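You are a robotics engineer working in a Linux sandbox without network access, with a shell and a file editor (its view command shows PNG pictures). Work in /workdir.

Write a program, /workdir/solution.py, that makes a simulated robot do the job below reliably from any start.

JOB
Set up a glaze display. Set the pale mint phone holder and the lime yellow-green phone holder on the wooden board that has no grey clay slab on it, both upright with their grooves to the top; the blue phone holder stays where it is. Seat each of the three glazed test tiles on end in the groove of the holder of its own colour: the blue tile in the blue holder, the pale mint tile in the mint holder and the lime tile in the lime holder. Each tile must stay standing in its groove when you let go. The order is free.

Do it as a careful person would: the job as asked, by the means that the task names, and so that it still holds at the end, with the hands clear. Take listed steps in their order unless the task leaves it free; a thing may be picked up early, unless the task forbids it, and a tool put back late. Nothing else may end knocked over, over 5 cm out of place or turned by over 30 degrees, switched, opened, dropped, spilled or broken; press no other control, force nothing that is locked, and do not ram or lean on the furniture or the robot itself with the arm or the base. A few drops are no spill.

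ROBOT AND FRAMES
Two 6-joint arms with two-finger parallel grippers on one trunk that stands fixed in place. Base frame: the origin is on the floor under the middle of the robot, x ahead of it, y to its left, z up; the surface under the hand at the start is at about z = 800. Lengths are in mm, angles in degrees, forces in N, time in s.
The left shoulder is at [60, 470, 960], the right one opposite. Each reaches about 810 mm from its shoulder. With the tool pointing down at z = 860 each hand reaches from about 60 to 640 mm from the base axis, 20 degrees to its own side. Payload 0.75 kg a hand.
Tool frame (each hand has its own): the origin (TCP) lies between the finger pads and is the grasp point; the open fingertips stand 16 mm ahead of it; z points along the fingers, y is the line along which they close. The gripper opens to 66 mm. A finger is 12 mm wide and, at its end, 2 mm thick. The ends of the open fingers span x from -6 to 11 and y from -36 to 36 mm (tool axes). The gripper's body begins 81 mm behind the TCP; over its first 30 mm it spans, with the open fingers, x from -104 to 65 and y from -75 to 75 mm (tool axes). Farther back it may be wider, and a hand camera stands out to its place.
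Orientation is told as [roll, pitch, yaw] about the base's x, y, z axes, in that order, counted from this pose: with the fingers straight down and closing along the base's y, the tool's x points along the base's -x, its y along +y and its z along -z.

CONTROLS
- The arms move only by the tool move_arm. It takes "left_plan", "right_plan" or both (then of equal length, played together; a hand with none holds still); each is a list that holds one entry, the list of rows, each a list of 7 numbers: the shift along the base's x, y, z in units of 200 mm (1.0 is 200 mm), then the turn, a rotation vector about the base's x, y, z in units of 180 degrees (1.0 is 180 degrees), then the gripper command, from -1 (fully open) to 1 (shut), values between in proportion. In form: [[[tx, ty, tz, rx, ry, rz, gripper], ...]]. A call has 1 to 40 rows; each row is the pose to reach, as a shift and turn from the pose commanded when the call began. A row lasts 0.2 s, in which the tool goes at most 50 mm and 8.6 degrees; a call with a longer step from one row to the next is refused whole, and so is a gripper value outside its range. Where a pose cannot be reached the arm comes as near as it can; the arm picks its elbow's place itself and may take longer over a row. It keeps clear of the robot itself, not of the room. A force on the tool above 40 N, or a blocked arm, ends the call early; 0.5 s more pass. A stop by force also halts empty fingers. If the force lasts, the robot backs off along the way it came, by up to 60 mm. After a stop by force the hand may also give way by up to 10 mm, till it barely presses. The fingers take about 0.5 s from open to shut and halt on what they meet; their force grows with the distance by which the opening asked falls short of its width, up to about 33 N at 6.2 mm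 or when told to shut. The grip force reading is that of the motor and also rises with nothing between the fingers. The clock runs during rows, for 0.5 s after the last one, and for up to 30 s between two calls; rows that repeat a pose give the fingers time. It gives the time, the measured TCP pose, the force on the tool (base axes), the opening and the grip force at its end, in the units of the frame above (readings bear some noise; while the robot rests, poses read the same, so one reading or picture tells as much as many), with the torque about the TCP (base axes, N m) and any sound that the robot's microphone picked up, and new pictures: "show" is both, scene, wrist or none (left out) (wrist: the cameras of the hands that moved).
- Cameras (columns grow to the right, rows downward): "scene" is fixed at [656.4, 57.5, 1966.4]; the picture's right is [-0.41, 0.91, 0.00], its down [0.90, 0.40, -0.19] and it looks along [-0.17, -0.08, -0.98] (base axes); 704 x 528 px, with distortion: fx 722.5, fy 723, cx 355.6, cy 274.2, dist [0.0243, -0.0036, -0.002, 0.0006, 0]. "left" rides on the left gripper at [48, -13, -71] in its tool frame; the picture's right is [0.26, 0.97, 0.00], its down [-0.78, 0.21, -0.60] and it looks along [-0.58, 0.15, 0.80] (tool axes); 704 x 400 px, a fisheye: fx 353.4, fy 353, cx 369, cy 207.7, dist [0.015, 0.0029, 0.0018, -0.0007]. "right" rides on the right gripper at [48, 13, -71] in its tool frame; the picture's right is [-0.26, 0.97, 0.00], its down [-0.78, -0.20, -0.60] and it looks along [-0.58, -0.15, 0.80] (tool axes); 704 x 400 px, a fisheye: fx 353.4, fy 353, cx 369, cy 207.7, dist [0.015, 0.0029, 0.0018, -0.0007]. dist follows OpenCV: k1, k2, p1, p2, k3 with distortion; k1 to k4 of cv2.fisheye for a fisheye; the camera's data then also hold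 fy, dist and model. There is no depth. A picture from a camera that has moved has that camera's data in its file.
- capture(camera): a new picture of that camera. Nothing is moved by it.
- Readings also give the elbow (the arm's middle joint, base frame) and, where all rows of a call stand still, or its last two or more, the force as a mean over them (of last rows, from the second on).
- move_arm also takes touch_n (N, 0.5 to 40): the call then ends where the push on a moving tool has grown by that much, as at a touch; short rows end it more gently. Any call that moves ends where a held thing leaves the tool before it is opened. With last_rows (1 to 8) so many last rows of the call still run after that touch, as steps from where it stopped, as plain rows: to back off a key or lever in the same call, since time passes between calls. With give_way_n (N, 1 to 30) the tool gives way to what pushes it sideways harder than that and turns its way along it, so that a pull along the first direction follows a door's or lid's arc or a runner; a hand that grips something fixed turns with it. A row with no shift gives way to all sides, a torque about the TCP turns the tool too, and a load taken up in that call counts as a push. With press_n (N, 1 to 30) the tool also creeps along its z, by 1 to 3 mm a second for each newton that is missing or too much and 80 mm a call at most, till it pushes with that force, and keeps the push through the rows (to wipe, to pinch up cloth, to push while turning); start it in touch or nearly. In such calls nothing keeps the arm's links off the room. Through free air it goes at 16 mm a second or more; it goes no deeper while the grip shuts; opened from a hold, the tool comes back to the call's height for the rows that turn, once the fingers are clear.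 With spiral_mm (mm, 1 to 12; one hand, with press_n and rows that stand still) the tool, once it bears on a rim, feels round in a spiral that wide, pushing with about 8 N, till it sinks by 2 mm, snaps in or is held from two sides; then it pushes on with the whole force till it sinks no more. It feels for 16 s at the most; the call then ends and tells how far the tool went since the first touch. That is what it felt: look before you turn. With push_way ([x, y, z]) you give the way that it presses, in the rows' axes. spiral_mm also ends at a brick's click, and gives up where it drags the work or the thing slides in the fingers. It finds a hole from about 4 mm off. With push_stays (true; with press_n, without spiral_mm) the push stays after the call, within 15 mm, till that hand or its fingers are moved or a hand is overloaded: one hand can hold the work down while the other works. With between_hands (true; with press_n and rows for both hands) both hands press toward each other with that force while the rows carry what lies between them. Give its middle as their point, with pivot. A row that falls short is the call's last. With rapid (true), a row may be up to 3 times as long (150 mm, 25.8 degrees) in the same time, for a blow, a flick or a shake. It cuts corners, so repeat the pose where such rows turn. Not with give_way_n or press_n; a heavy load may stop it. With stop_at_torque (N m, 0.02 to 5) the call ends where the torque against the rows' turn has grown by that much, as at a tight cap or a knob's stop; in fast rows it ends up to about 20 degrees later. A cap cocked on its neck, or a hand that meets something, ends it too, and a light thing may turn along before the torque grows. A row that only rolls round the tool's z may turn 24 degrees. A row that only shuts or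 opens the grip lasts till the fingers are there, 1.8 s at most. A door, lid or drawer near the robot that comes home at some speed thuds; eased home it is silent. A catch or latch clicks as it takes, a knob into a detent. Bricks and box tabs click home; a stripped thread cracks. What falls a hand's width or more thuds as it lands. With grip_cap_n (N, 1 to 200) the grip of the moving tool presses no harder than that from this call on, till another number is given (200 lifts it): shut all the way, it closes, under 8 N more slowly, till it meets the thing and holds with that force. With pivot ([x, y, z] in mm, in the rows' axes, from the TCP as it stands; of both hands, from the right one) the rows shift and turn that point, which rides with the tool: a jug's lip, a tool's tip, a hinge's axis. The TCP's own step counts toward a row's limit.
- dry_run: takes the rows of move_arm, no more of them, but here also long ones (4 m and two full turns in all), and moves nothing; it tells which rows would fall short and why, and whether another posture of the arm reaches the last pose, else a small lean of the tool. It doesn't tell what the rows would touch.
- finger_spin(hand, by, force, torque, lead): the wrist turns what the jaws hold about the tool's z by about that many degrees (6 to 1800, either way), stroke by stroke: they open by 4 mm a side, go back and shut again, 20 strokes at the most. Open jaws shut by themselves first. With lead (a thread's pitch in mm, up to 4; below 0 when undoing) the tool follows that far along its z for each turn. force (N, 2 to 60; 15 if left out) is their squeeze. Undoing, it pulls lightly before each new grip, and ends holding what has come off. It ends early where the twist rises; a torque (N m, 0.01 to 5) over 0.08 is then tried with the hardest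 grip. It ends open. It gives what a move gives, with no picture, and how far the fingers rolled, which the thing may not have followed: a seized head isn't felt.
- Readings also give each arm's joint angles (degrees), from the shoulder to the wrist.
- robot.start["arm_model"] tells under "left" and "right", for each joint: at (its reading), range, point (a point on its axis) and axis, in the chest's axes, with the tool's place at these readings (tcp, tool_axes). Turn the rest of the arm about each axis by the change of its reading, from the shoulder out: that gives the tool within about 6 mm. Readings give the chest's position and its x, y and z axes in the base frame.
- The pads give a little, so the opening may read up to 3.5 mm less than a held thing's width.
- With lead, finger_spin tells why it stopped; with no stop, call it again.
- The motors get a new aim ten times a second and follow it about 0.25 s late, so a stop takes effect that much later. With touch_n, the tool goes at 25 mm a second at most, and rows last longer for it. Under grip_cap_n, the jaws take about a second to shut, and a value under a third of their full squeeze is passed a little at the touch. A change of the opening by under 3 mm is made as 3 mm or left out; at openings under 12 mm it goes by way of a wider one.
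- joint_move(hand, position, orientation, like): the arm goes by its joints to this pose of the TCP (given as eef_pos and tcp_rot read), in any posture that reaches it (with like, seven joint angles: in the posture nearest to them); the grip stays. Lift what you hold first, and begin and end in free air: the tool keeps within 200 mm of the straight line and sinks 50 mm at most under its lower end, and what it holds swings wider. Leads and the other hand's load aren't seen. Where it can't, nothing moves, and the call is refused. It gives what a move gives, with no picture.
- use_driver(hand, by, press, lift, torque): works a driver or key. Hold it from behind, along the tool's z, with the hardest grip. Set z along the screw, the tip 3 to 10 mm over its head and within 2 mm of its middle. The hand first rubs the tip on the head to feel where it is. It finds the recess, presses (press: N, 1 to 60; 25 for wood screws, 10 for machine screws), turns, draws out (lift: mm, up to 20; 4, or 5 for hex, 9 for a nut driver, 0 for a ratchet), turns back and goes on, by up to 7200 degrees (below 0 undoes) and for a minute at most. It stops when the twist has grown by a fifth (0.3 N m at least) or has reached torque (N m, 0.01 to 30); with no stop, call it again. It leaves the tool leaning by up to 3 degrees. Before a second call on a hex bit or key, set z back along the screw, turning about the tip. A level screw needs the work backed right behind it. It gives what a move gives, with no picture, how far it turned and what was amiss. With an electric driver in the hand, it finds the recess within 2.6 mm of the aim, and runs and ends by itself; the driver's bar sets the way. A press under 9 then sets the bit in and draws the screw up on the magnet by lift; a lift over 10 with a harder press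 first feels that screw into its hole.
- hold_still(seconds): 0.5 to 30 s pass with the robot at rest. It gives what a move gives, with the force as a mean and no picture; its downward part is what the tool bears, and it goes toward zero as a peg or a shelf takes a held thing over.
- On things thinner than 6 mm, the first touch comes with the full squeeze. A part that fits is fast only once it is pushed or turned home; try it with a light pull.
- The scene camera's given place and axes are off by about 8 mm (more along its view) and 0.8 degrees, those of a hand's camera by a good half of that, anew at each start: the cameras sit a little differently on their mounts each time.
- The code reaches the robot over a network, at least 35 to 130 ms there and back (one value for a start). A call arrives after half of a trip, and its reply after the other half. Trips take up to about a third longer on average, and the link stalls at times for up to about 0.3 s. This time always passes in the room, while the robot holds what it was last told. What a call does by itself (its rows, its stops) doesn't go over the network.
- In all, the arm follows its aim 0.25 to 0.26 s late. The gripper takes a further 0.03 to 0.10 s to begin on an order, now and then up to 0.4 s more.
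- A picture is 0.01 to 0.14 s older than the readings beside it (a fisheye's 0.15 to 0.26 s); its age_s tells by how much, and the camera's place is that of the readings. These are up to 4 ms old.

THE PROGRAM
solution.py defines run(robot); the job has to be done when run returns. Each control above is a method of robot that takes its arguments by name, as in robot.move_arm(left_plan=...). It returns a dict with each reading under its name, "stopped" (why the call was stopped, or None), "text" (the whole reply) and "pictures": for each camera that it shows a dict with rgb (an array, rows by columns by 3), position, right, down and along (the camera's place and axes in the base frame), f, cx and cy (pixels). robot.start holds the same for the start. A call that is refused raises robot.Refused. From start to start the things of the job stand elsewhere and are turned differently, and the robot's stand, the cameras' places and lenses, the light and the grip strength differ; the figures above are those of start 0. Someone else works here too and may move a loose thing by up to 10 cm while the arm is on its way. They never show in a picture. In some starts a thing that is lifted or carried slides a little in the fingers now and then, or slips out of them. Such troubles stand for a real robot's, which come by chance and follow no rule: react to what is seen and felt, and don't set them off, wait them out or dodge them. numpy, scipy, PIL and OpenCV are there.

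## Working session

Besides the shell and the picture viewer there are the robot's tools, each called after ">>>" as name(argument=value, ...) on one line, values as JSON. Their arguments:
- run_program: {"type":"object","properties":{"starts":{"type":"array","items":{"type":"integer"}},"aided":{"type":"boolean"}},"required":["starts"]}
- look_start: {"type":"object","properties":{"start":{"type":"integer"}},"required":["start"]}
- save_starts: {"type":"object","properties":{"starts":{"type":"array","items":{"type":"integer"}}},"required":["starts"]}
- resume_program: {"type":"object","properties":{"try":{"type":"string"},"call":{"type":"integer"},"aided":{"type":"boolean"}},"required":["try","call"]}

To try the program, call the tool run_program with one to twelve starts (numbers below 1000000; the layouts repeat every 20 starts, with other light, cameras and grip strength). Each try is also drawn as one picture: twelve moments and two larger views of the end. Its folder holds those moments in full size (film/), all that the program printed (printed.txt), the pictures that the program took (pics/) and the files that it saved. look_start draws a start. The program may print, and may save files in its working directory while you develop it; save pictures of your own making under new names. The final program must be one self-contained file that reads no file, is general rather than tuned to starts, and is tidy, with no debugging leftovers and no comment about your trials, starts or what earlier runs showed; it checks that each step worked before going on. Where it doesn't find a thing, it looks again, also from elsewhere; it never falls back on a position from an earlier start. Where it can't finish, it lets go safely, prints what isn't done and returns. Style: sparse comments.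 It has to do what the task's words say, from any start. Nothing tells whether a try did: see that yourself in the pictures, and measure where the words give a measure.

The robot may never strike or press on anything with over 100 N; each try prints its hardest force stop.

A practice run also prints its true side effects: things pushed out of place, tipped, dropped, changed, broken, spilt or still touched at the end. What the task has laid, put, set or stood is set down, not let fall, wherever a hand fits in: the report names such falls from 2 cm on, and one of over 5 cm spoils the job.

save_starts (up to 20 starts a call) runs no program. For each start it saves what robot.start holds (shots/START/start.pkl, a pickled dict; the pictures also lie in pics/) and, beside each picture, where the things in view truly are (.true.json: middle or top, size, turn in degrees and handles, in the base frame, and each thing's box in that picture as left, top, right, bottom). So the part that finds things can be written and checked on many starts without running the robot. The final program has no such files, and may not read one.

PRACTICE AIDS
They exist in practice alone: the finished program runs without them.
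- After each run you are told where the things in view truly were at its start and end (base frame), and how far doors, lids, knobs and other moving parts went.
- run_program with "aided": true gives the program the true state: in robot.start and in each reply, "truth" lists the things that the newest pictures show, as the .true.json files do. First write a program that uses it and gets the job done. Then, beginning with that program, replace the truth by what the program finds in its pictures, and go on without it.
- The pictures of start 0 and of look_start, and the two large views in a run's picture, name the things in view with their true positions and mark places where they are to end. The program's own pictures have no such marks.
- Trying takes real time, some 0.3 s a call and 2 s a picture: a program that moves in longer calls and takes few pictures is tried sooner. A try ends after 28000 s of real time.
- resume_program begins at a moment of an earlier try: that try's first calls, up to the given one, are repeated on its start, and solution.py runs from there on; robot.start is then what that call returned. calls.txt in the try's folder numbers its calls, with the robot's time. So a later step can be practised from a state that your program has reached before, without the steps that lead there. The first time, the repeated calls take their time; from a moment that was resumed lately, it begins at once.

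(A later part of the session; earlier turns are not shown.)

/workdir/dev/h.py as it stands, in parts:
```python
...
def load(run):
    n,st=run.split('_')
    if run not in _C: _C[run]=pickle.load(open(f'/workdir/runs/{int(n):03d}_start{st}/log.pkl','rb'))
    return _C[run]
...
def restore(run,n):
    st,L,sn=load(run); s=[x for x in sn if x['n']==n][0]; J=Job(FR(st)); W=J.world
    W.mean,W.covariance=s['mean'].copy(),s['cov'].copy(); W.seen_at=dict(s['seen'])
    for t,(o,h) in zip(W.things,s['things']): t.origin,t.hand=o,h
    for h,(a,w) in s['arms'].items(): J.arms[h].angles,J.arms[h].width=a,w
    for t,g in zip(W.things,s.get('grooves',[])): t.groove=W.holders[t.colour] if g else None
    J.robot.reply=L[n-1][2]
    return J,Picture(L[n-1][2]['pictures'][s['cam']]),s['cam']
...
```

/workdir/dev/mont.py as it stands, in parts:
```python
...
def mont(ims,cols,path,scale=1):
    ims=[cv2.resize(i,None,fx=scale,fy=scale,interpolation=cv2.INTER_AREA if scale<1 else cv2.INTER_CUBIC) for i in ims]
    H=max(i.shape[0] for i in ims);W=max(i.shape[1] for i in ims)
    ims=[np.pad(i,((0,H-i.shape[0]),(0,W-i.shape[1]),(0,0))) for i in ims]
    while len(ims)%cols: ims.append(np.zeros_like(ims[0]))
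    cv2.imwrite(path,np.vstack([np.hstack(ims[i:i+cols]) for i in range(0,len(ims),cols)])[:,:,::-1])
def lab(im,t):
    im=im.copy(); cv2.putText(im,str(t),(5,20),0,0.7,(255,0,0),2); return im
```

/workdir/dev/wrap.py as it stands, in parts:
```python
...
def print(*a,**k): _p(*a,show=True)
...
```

```bash
cd /workdir; cat dev/wrap.py dev/h.py dev/ov.py dev/e.py dev/build.py dev/t8.py dev/t7.py; ls; ls tries 2>/dev/null | head -50
```

```text
import pickle, time, traceback, builtins
_LOG=[]
def _p(*a,show=False):
    t=' '.join(str(x) for x in a); _LOG.append(t)
    if show: builtins.print(t[:170])
def print(*a,**k): _p(*a,show=True)
np.set_printoptions(suppress=True,linewidth=220,precision=1)
_N={'ware board':'wood board','blue phone holder':'blue holder','lime green phone holder':'lime holder','mint phone holder':'mint holder','blue test tile':'blue tile','lime test tile':'lime tile','mint test tile':'mint tile'}
class _R:
    def __init__(s,r): s.r=r; s.start=r.start; s.Refused=r.Refused; s.n=0; s.truth=r.start.get('truth'); s.last=r.start; s.log=[]
    def __getattr__(s,k):
        def f(**kw):
            s.n+=1; o=getattr(s.r,k)(**kw); s.log.append((k,kw,o))
            if o.get('truth'): s.truth=o['truth']
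            if k!='capture': s.last=o
            if o.get('stopped'): _p('   !!',s.n,o['stopped'],show=True)
            return o
        return f
def _wrap(cls,name,after=None,before=None):
    o=getattr(cls,name)
    def f(s,*a,**k):
        if before: before(s,*a,**k)
        r=o(s,*a,**k)
        if after: after(s,r,*a,**k)
        return r
    setattr(cls,name,f)
_run=run
def run(robot):
    R=_R(robot); snaps=[]
    def fit(J,r,pic,cam,*a):
        W=J.world; im=pic.data['rgb'].copy(); v=inverse(W.camera_pose(cam))
        for t in list(r)+[t for t in W.things if t.groove]+(W.finger_things(cam) if cam in J.arms else []):
            for u in pic.contour(t,v@W.pose(t))[2]: cv2.circle(im,(int(round(u[0]*8)),int(round(u[1]*8))),6,(255,0,0),-1,cv2.LINE_AA,3)
        cv2.putText(im,f'{R.n} {cam}',(5,20),0,.7,(255,255,0),2); cv2.imwrite(f'o{R.n:03d}.jpg',im[:,:,::-1])
        _p(f'  [{R.n}] fit {cam}',' '.join(f'{t.colour[0]}{t.kind[0]}:{x:.2f}' for t,x in r.items() if x>0),'wob',W.mean[W.wobble[cam]]*[1,1,1,57,57,57] if cam in J.arms else '')
        T={_N[x['name']]:x for x in R.truth or [] if 'centre' in x and x['name'] in _N}
        for t in r:
            if t.hand or (t.kind!='board' and r[t]>0 and cam!='scene' and np.linalg.norm(place(v,W.pose(t)[:3,3]))<220):
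                p=W.pose(t); c=place(p,(t.points.max(0)+t.points.min(0))/2); x=T.get(t.name)
                _p('      ',t.name,'H' if t.hand else '',c,'yaw %.1f tilt %.1f'%(yaw_of(p)/DEG,np.degrees(np.arccos(p[2,2]))),'z0 %.1f'%place(p,t.points)[:,2].min(),(f"| err {c-x['centre']} yaw {x['yaw']} tilt {x['tilt']} z0 {x['foot_top_z'][0]}" if x else ''),('own '+str(W.mean[t.state]*[1,1,1,57,57,57]) if t.hand else ''))
    def judge(J,r,t):
        x=[x for x in R.truth or [] if _N.get(x['name'])==t.name]
        _p(f'  [{R.n}] judge',t.name,'lean %.0f'%np.degrees(J.leans[t]),'at',t.origin[:2,3],'true',[90-y['tilt'] for y in x],show=True)
    def letgo(J,t):
        x=[x for x in R.truth or [] if _N.get(x['name'])==t.name]; y=[x for x in R.truth or [] if _N.get(x['name'])==t.colour+' holder']
        if t.kind=='tile' and x and y and x[0]['tilt']>45:
            W=J.world; p=inverse(W.pose(W.holders[t.colour]))@W.pose(t); q=turn(-Z*y[0]['yaw']*DEG)@(np.array(x[0]['centre'])-y[0]['centre'])
            _p(f'  [{R.n}] release',t.name,'est lean %.1f'%np.degrees(np.arcsin(p[2,2])),'at',p[:3,3],'true lean',90-x[0]['tilt'],'at',q[:2],x[0]['foot_top_z'][0],show=True)
    _wrap(Job,'let_go',before=letgo)
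    _wrap(Job,'judge',judge)
    def snap(J,r,cam):
        W=J.world; snaps.append(dict(n=R.n,cam=cam,mean=W.mean.copy(),cov=W.covariance.copy(),things=[(t.origin,t.hand) for t in W.things],arms={h:(a.angles,a.width) for h,a in J.arms.items()},seen=dict(W.seen_at),grooves=[bool(t.groove) for t in W.things],cmd={h:(a.command,a.learnt.copy(),a.opening) for h,a in J.arms.items()},clutter=np.packbits(J.planner.clutter)))
    def follow(A,r,path,free=True):
        d=difference(A.linkage.forward(A.angles)[0],A.linkage.forward(path[-1])[0])
        _p(f'  [{R.n}] {A.hand[0]} t={R.last["time"]} n={len(path)}','' if free else 'PRESS','miss',d[:3],d[3:]/DEG,'q',np.round(A.angles/DEG),'F',R.last[A.hand+'_ft_force'],'w',A.width)
    _wrap(Job,'fit',fit); _wrap(Job,'picture',snap); _wrap(Arm,'follow',follow)
    _wrap(Arm,'grip',lambda A,r,o:_p(f'  [{R.n}] grip',o,A.width,R.last[A.hand+'_grasp_force']))
    global best_of
    ob=best_of
    def best_of(m):
        m=list(m)
        if __import__('sys')._getframe(1).f_code.co_name=='choose': _p('   choose',[round(float(x[0]),2) for x in m])
        return ob(m)
    _wrap(Planner,'plan',lambda P,r,t,*a:_p('   plan',t.name,r.hand,'cost %.2f'%r.cost,'tool z',(P.world.pose(t)@r.grip)[:3,2].round(2).tolist(),'goal',r.goal[:3,3]))
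    for n in('set_holder','seat_tile','calibrate','survey','recover','sweep','examine','lay','put_down'):
        if hasattr(Job,n): _wrap(Job,n,before=lambda J,*a,n=n:_p('==',n,*[getattr(x,'name',x) for x in a[:1]],'call',R.n,show=n in('sweep','examine','put_down') or (n=='lay' and a[0].kind=='tile')))
    _wrap(Job,'calibrate',lambda J,r,h:_p('   mount',J.world.mean[J.world.mount_state[h]]*[1,1,1,57,57,57]))
    oi=Trouble.__init__
    def ti(s,*a): oi(s,f'[{R.n}] '+a[0])
    Trouble.__init__=ti
    t0=time.process_time()
    try: _run(R)
    except Exception: builtins.print(traceback.format_exc()[-1500:])
    _p('cpu %.0f calls %d'%(time.process_time()-t0,R.n),'final tilts',[(x['name'][:4],x['tilt']) for x in R.truth or [] if x['name'] in _N and 'tile' in x['name']],show=True)
    open('log.txt','w').write('\n'.join(_LOG))
    pickle.dump((robot.start,R.log,snaps),open('log.pkl','wb'))
import sys,pickle,json,time; sys.path.insert(0,'/workdir/dev')
import numpy as np, cv2
from S import *
import S
from mont import mont,lab
np.set_printoptions(suppress=True,linewidth=200,precision=2)
NAMES={'ware board':'wood board','blue phone holder':'blue holder','lime green phone holder':'lime holder','mint phone holder':'mint holder','blue test tile':'blue tile','lime test tile':'lime tile','mint test tile':'mint tile'}
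def truth(t):
    t=t['things'] if isinstance(t,dict) else t
    out={}
    for x in t:
        if 'centre' in x and x['name'] in NAMES:
            n=NAMES[x['name']]; z=x['foot_top_z'][0]+(3.5 if 'tile' in n else 0)
            out[n]=flat_pose(x['centre'][0],x['centre'][1],z,np.radians(x['yaw']+(90 if 'board' in n else 0)))
    return out
class FA:
    def __init__(s,st,h): s.h=h; s.linkage=Linkage(st,h); s.read(st)
    def read(s,r): s.angles=np.radians(r[s.h+'_joint angles'])[JOINTS]; s.width=r[s.h+'_gripper_width']
def overlay(W,pic,cam,things,col=(255,0,0),im=None):
    im=pic.data['rgb'].copy() if im is None else im
    v=inverse(W.camera_pose(cam))
    for t in things:
        if t.origin is None: continue
        px=pic.contour(t,v@W.pose(t))[2]
        for u in px: cv2.circle(im,(int(round(u[0]*8)),int(round(u[1]*8))),7,col,-1,cv2.LINE_AA,3)
    return im
import glob
_C={}
def load(run):
    n,st=run.split('_')
    if run not in _C: _C[run]=pickle.load(open(f'/workdir/runs/{int(n):03d}_start{st}/log.pkl','rb'))
    return _C[run]
class FR:
    def __init__(s,st): s.start=st; s.reply=st
    def capture(s,camera): return s.reply
def restore(run,n):
    st,L,sn=load(run); s=[x for x in sn if x['n']==n][0]; J=Job(FR(st)); W=J.world
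    W.mean,W.covariance=s['mean'].copy(),s['cov'].copy(); W.seen_at=dict(s['seen'])
    for t,(o,h) in zip(W.things,s['things']): t.origin,t.hand=o,h
    for h,(a,w) in s['arms'].items(): J.arms[h].angles,J.arms[h].width=a,w
    for t,g in zip(W.things,s.get('grooves',[])): t.groove=W.holders[t.colour] if g else None
    J.robot.reply=L[n-1][2]
    return J,Picture(L[n-1][2]['pictures'][s['cam']]),s['cam']
def gray(a): return np.repeat(np.clip((a+1)*127.5,0,255).astype(np.uint8)[...,None],3,2)
import sys,glob,cv2; sys.path.insert(0,'dev')
from mont import mont
# usage: ov.py [scale] run_start:from-to ...
args=sys.argv[1:]; scale=None
if ':' not in args[0]: scale=float(args.pop(0))
fs=[]
for a in args:
    r,rng=a.split(':'); n,s=r.split('_'); run=f'runs/{int(n):03d}_start{s}'
    for part in rng.split(','):
        lo,hi=(part.split('-')*2)[:2]
        fs+=[f for f in sorted(glob.glob(run+'/o*.jpg')) if int(lo)<=int(f.split('/o')[-1][:-4])<=int(hi)]
ims=[cv2.imread(f)[:,:,::-1] for f in fs]; ims=[cv2.resize(i,(533,400)) if i.shape[0]>400 else i for i in ims]
n=len(ims); mont(ims,1 if n==1 else 2 if n<=4 else 3 if n<=12 else 4,'view/a.png',scale or (1 if n<=4 else .75 if n<=12 else .55))
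def sub(f,a,b):
    f='/workdir/src/'+[x for x in __import__('os').listdir('/workdir/src') if x[0]==f][0]
    s=open(f).read(); assert s.count(a)==1,(f,s.count(a),a); open(f,'w').write(s.replace(a,b))
def cut(f,a,b,new):
    f='/workdir/src/'+[x for x in __import__('os').listdir('/workdir/src') if x[0]==f][0]
    s=open(f).read(); i=s.index(a); j=s.index(b,i); open(f,'w').write(s[:i]+new+s[j:])
import glob,sys
src=''.join(open(f).read() for f in sorted(glob.glob('/workdir/src/*.py')))
extra=''.join('\n\n'+open(f).read() for f in sys.argv[1:])
open('/workdir/solution.py','w').write(src+extra)
open('/workdir/dev/S.py','w').write(src)
from h import *
for s in range(20):
    st=pickle.load(open(f'shots/{s}/start.pkl','rb')); J=Job(FR(st)); W=J.world; T=truth(json.load(open(f'shots/{s}/pics/000_scene.true.json')))
    for t in W.things: W.put(t,T[t.name],spreads((1,1,.1),(.1,.1,1)))
    pic=Picture(st['pictures']['scene']); J.fit(pic,'scene',25); J.planner.note_clutter(pic); J.planner.clutter[:int(580/2.5)]=0
    out=[]; t0=time.time()
    for h in HANDS:
        try:
            _,p=J.planner.view(W.pose(W.board)[:3,3]-X*15,205,[h]); out.append('v%.0f'%(W.angles_for(h,p)[2]/DEG))
        except Trouble: out.append('NOVIEW')
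    for t in [W.holders['mint'],W.holders['lime'],*W.tiles.values()]:
        for k in range(3):
            try:
                p=J.planner.plan(t); g=W.pose(t)@p.grip
                e=[W.angles_for(p.hand,x)[2]/DEG for x in (g,p.goal@p.grip)]
                out.append(f"{p.hand[0]} {p.cost:.1f} t{np.degrees(np.arccos(-g[2,2])):.0f}{'L' if g[2,0]<0 else 'H'} e{e[0]:.0f}/{e[1]:.0f}"+(f" {yaw_of(p.goal)/DEG:.0f}" if t.kind=='holder' else '')); W.put(t,p.goal)
                if t.kind=='holder': break
                if tilt_of(p.goal[:3,2])>.5:
                    H=W.holders[t.colour]; seat=inverse(W.pose(H))@p.goal; side=np.sign(seat[0,2])
                    W.put(t,seat_pose(t.colour,side,(29 if side>0 else 42)*DEG),groove=H)
                    try: out[-1]+=' re%.1f'%J.planner.plan(t).cost
                    except Trouble: out[-1]+=' reNONE'
                    W.put(t,seat,groove=H)
                    try:
                        h,v=J.planner.view(p.goal[:3,3]+Z*30,190,[p.hand]+[x for x in HANDS if x!=p.hand],p.goal[:3,2]); out[-1]+=f" j{h[0]}{'L' if v[2,0]<0 else 'H'}"+('' if side>0 else ' SMALL')
                    except Trouble: out[-1]+=' jNONE'
                    break
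                out[-1]+=' DETOUR'
            except Trouble as e: out.append('NONE'); break
    print(s,round(time.time()-t0,1),' | '.join(out).replace('.]',']').replace('. ',' '))
from h import *
class FR:
    def __init__(s,st): s.start=st
    def capture(s,camera): return s.start
ims=[]
for s in range(20):
    st=pickle.load(open(f'shots/{s}/start.pkl','rb')); J=Job(FR(st)); W=J.world; T=truth(json.load(open(f'shots/{s}/pics/000_scene.true.json')))
    mer=[]; o=W.search
    def se(*a):
        r=o(*a)
        if np.isscalar(a[5]): mer.append(round(float(best_of(r)[0]),2))
        return r
    W.search=se
    t0=time.time(); J.survey(); t1=time.time()-t0; out=[]
    for t in W.things:
        if t.origin is None or t.name not in T: out.append(t.name+(' LOST' if t.origin is None else ' ?')); continue
        p=W.pose(t); per=90 if t.kind=='holder' else 180; d=p[:3,3]-T[t.name][:3,3]
        out.append(f"{d[0]:.0f},{d[1]:.0f},{(np.degrees(yaw_of(p)-yaw_of(T[t.name]))+per/2)%per-per/2:.0f}")
    print(s,round(t1,1),out,mer)
    pic=Picture(st['pictures']['scene']); im=np.stack([W.top_view(pic,'scene',np.ascontiguousarray(pic.rgb[...,k]),MAP_MIDDLE,MAP_CELLS) for k in range(3)],-1); im[...,0]+=J.planner.clutter*80; ims.append(lab(im.clip(0,255).astype(np.uint8)[60:340,60:660],s))
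mont(ims,4,'view/a.png',.8)
dev
pics
runs
shots
solution.py
src
src_v1
start0
view
```

View /workdir/view/a.png

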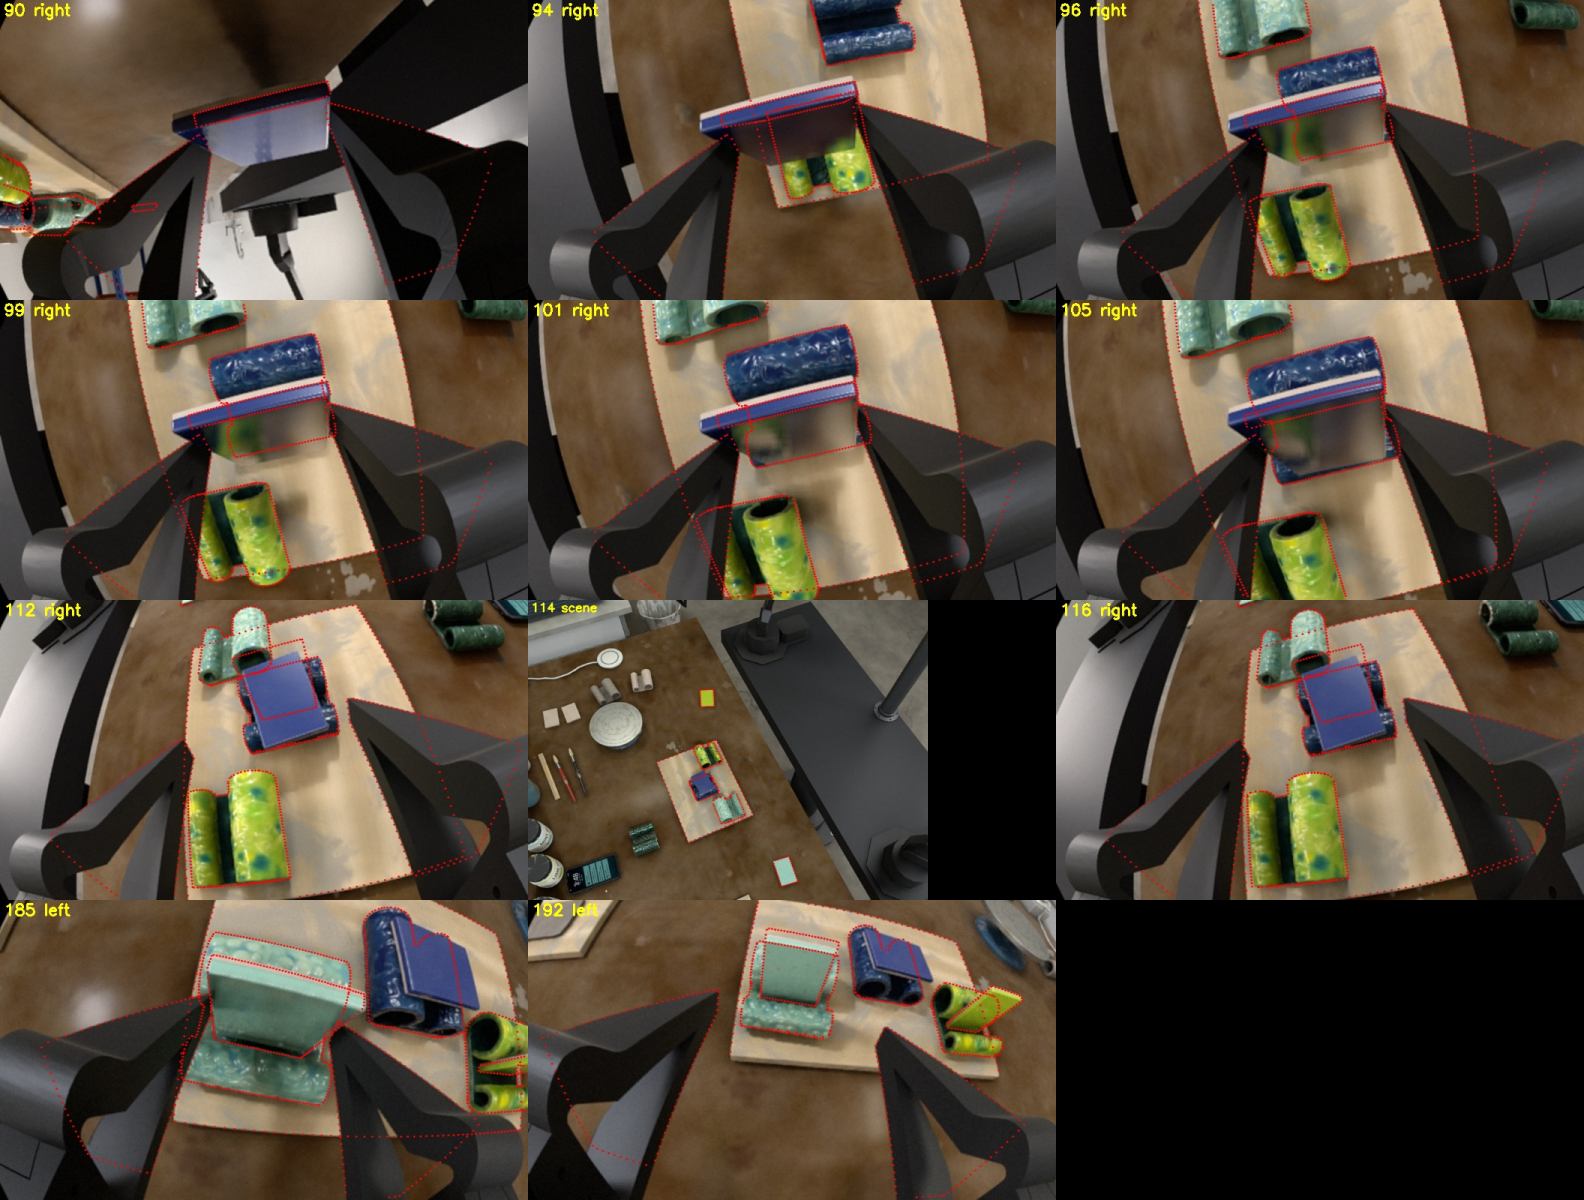

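```bash
cd /workdir; python dev/build.py; cat dev/mont.py; ls runs; cat > dev/k1.py <<'E'
from h import *
runs=['010_0','010_2','010_3','010_4','010_6','010_7','011_2','011_6','011_7','011_11','012_2','012_6','012_7']
items=[]
for r in runs:
    st,L,sn=load(r); ep=-1; prev=None
    for s in sn:
        held=[k for k,(o,h) in enumerate(s['things']) if h and k>=4]
        if held and s['cam']==s['things'][held[0]][1]:
            if prev!=held[0]: ep+=1
            items.append((r,s['n'],held[0],ep)); prev=held[0]
        else: prev=None
pickle.dump(items,open('dev/held.pkl','wb')); print(len(items))
import collections
for k,v in itertools.groupby(items,key=lambda x:(x[0],x[2],x[3])): print(k,[x[1] for x in v])
ims=[]
for k,v in itertools.groupby(items,key=lambda x:(x[0],x[2],x[3])):
    v=list(v)
    for r,n,t,ep in v[1:2]:
        J,pic,cam=restore(r,n); ims.append(lab(pic.data['rgb'][30:300,170:530].copy(),f'{r}:{n}'))
mont(ims,7,'view/a.png',.68)
E
cd /workdir; python dev/k1.py; grep -h -E "release|judge" runs/01[12]*/log.txt
```

```text
import sys,pickle,numpy as np,cv2
def mont(ims,cols,path,scale=1):
    ims=[cv2.resize(i,None,fx=scale,fy=scale,interpolation=cv2.INTER_AREA if scale<1 else cv2.INTER_CUBIC) for i in ims]
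    H=max(i.shape[0] for i in ims);W=max(i.shape[1] for i in ims)
    ims=[np.pad(i,((0,H-i.shape[0]),(0,W-i.shape[1]),(0,0))) for i in ims]
    while len(ims)%cols: ims.append(np.zeros_like(ims[0]))
    cv2.imwrite(path,np.vstack([np.hstack(ims[i:i+cols]) for i in range(0,len(ims),cols)])[:,:,::-1])
def lab(im,t):
    im=im.copy(); cv2.putText(im,str(t),(5,20),0,0.7,(255,0,0),2); return im
002_start0
003_start0
004_start1
005_start1
006_start1
007_start1
008_start1
009_start1
010_start0
010_start2
010_start3
010_start4
010_start6
010_start7
011_start11
011_start2
011_start6
011_start7
012_start2
012_start6
012_start7
196
('010_2', 4, 0) [75, 78]
('010_2', 5, 1) [101, 105, 107, 109, 113]
('010_2', 6, 2) [132, 135, 138, 140, 145]
('010_3', 4, 0) [74, 76, 79, 82, 86]
('010_3', 5, 1) [101, 104, 106, 109, 114]
('010_3', 6, 2) [131, 134, 136, 138, 143]
('010_4', 4, 0) [76, 79, 82, 84, 88]
('010_4', 5, 1) [104, 106]
('010_4', 5, 2) [124, 126]
('010_4', 5, 3) [143, 145, 147, 149, 152]
('010_4', 6, 4) [168, 171, 173, 176, 179]
('010_6', 4, 0) [78, 80, 83, 85, 90]
('010_6', 5, 1) [106, 109, 111, 114, 119]
('010_6', 6, 2) [137, 141, 145, 147, 150]
('011_2', 4, 0) [80, 83, 85, 87, 92]
('011_2', 6, 1) [414, 417, 420, 422, 427]
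('011_6', 4, 0) [78, 82]
('011_6', 4, 1) [112, 115]
('011_6', 4, 2) [145, 148, 152, 154, 159]
('011_6', 5, 3) [178, 181, 184, 186, 191]
('011_6', 6, 4) [451, 454, 458, 460, 465]
('011_7', 4, 0) [79, 82, 84, 87, 92]
('011_7', 5, 1) [117, 120, 122, 124, 129]
('011_7', 6, 2) [389, 392, 395, 397, 402]
('011_11', 4, 0) [78, 80]
('011_11', 4, 1) [102, 106]
('011_11', 4, 2) [136, 140]
('011_11', 4, 3) [170, 174]
('011_11', 4, 4) [204, 208]
('011_11', 4, 5) [238, 242]
('011_11', 4, 6) [272, 276, 278, 281, 286]
('011_11', 5, 7) [305, 308, 310, 312, 317]
('011_11', 6, 8) [611, 614, 617, 619, 624]
('012_2', 4, 0) [86, 89, 91, 94, 96, 101]
('012_2', 5, 1) [120, 124, 126, 128, 131, 136]
('012_2', 6, 2) [158, 161, 163, 165, 167, 172]
('012_6', 4, 0) [90, 94, 96, 99, 101, 105]
('012_6', 5, 1) [129, 132, 134, 137, 140, 145]
('012_6', 6, 2) [167, 170, 172, 176, 180, 185]
('012_7', 4, 0) [77, 80, 82, 84, 87, 92]
('012_7', 5, 1) [112, 115, 117, 121, 123, 128]
('012_7', 6, 2) [150, 153, 155, 157, 159, 164]
('012_7', 6, 3) [187, 189, 191, 193, 198]
('012_7', 6, 4) [221, 223, 225, 227, 232]
  [292] judge blue tile lean 12 true [28] True
  [323] judge lime tile lean 24 true [28] False
  [630] judge mint tile lean 14 true [31] True
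  [98] judge blue tile lean 11 true [28] True
  [433] judge mint tile lean 19 true [31] True
  [165] judge blue tile lean 11 true [28] True
  [197] judge lime tile lean 25 true [28] False
  [471] judge mint tile lean 33 true [31] False
  [98] judge blue tile lean 31 true [28] False
  [135] judge lime tile lean 25 true [28] False
  [408] judge mint tile lean 18 true [31] True
  [101] release blue tile est lean 0.6 at [ 0.5  0.3 41.7] true lean 1 at [1. 1.] 817.0
  [108] judge blue tile lean 0 at [ 2. -2.] true [0]
  [136] release lime tile est lean -0.0 at [ 1.1 -1.7 41.4] true lean 0 at [ 2. -2.] 817.0
  [143] judge lime tile lean 0 at [ 3.5 -2. ] true [0]
  [172] release mint tile est lean 0.5 at [ 3.1  0.3 40.7] true lean 1 at [4. 0.] 818.0
  [179] judge mint tile lean 0 at [3.5 0. ] true [5]
  [185] judge blue tile lean 0 at [ 2. -2.] true [0]
  [191] judge lime tile lean 0 at [ 3.5 -2. ] true [0]
  [105] release blue tile est lean -1.3 at [-3.8  1.9 49.9] true lean 26 at [12. -0.] 840.0
  [116] judge blue tile lean 0 at [10. -4.] true [81]
  [145] release lime tile est lean -0.2 at [ 1.3 -1.2 41.6] true lean 0 at [ 2. -1.] 817.0
  [152] judge lime tile lean 0 at [ 1.5 -2. ] true [0]
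  [185] release mint tile est lean 3.7 at [ 9.4  0.6 42. ] true lean 0 at [9.  0.6] 818.0
  [200] judge mint tile lean 0 at [10.5  2. ] true [0]
  [206] judge blue tile lean 0 at [10. -2.] true [81]
  [212] judge lime tile lean 0 at [ 3.5 -2. ] true [0]
  [92] release blue tile est lean 0.4 at [ 0.8  0.2 41.6] true lean 1 at [0. 1.] 817.0
  [99] judge blue tile lean 0 at [2. 0.] true [0]
  [128] release lime tile est lean 0.1 at [ 1.  -0.5 42.2] true lean 0 at [ 2. -1.] 817.0
  [135] judge lime tile lean 0 at [3.5 0. ] true [0]
  [164] release mint tile est lean 0.2 at [ 2.9 -0.3 41.4] true lean 1 at [3.  0.1] 819.0
  [171] judge mint tile lean 33 at [-4.6 -2. ] true [31]
  [198] release mint tile est lean 0.5 at [ 3.1  1.2 42.1] true lean 1 at [3.  1.1] 818.0
  [205] judge mint tile lean 33 at [-4.6  2. ] true [31]
  [232] release mint tile est lean 0.3 at [ 3.   1.1 42.6] true lean 0 at [4.  0.1] 818.0
  [239] judge mint tile lean 0 at [5.5 2. ] true [0]
  [245] judge blue tile lean 0 at [ 4. -2.] true [0]
  [251] judge lime tile lean 0 at [3.5 0. ] true [0]
```

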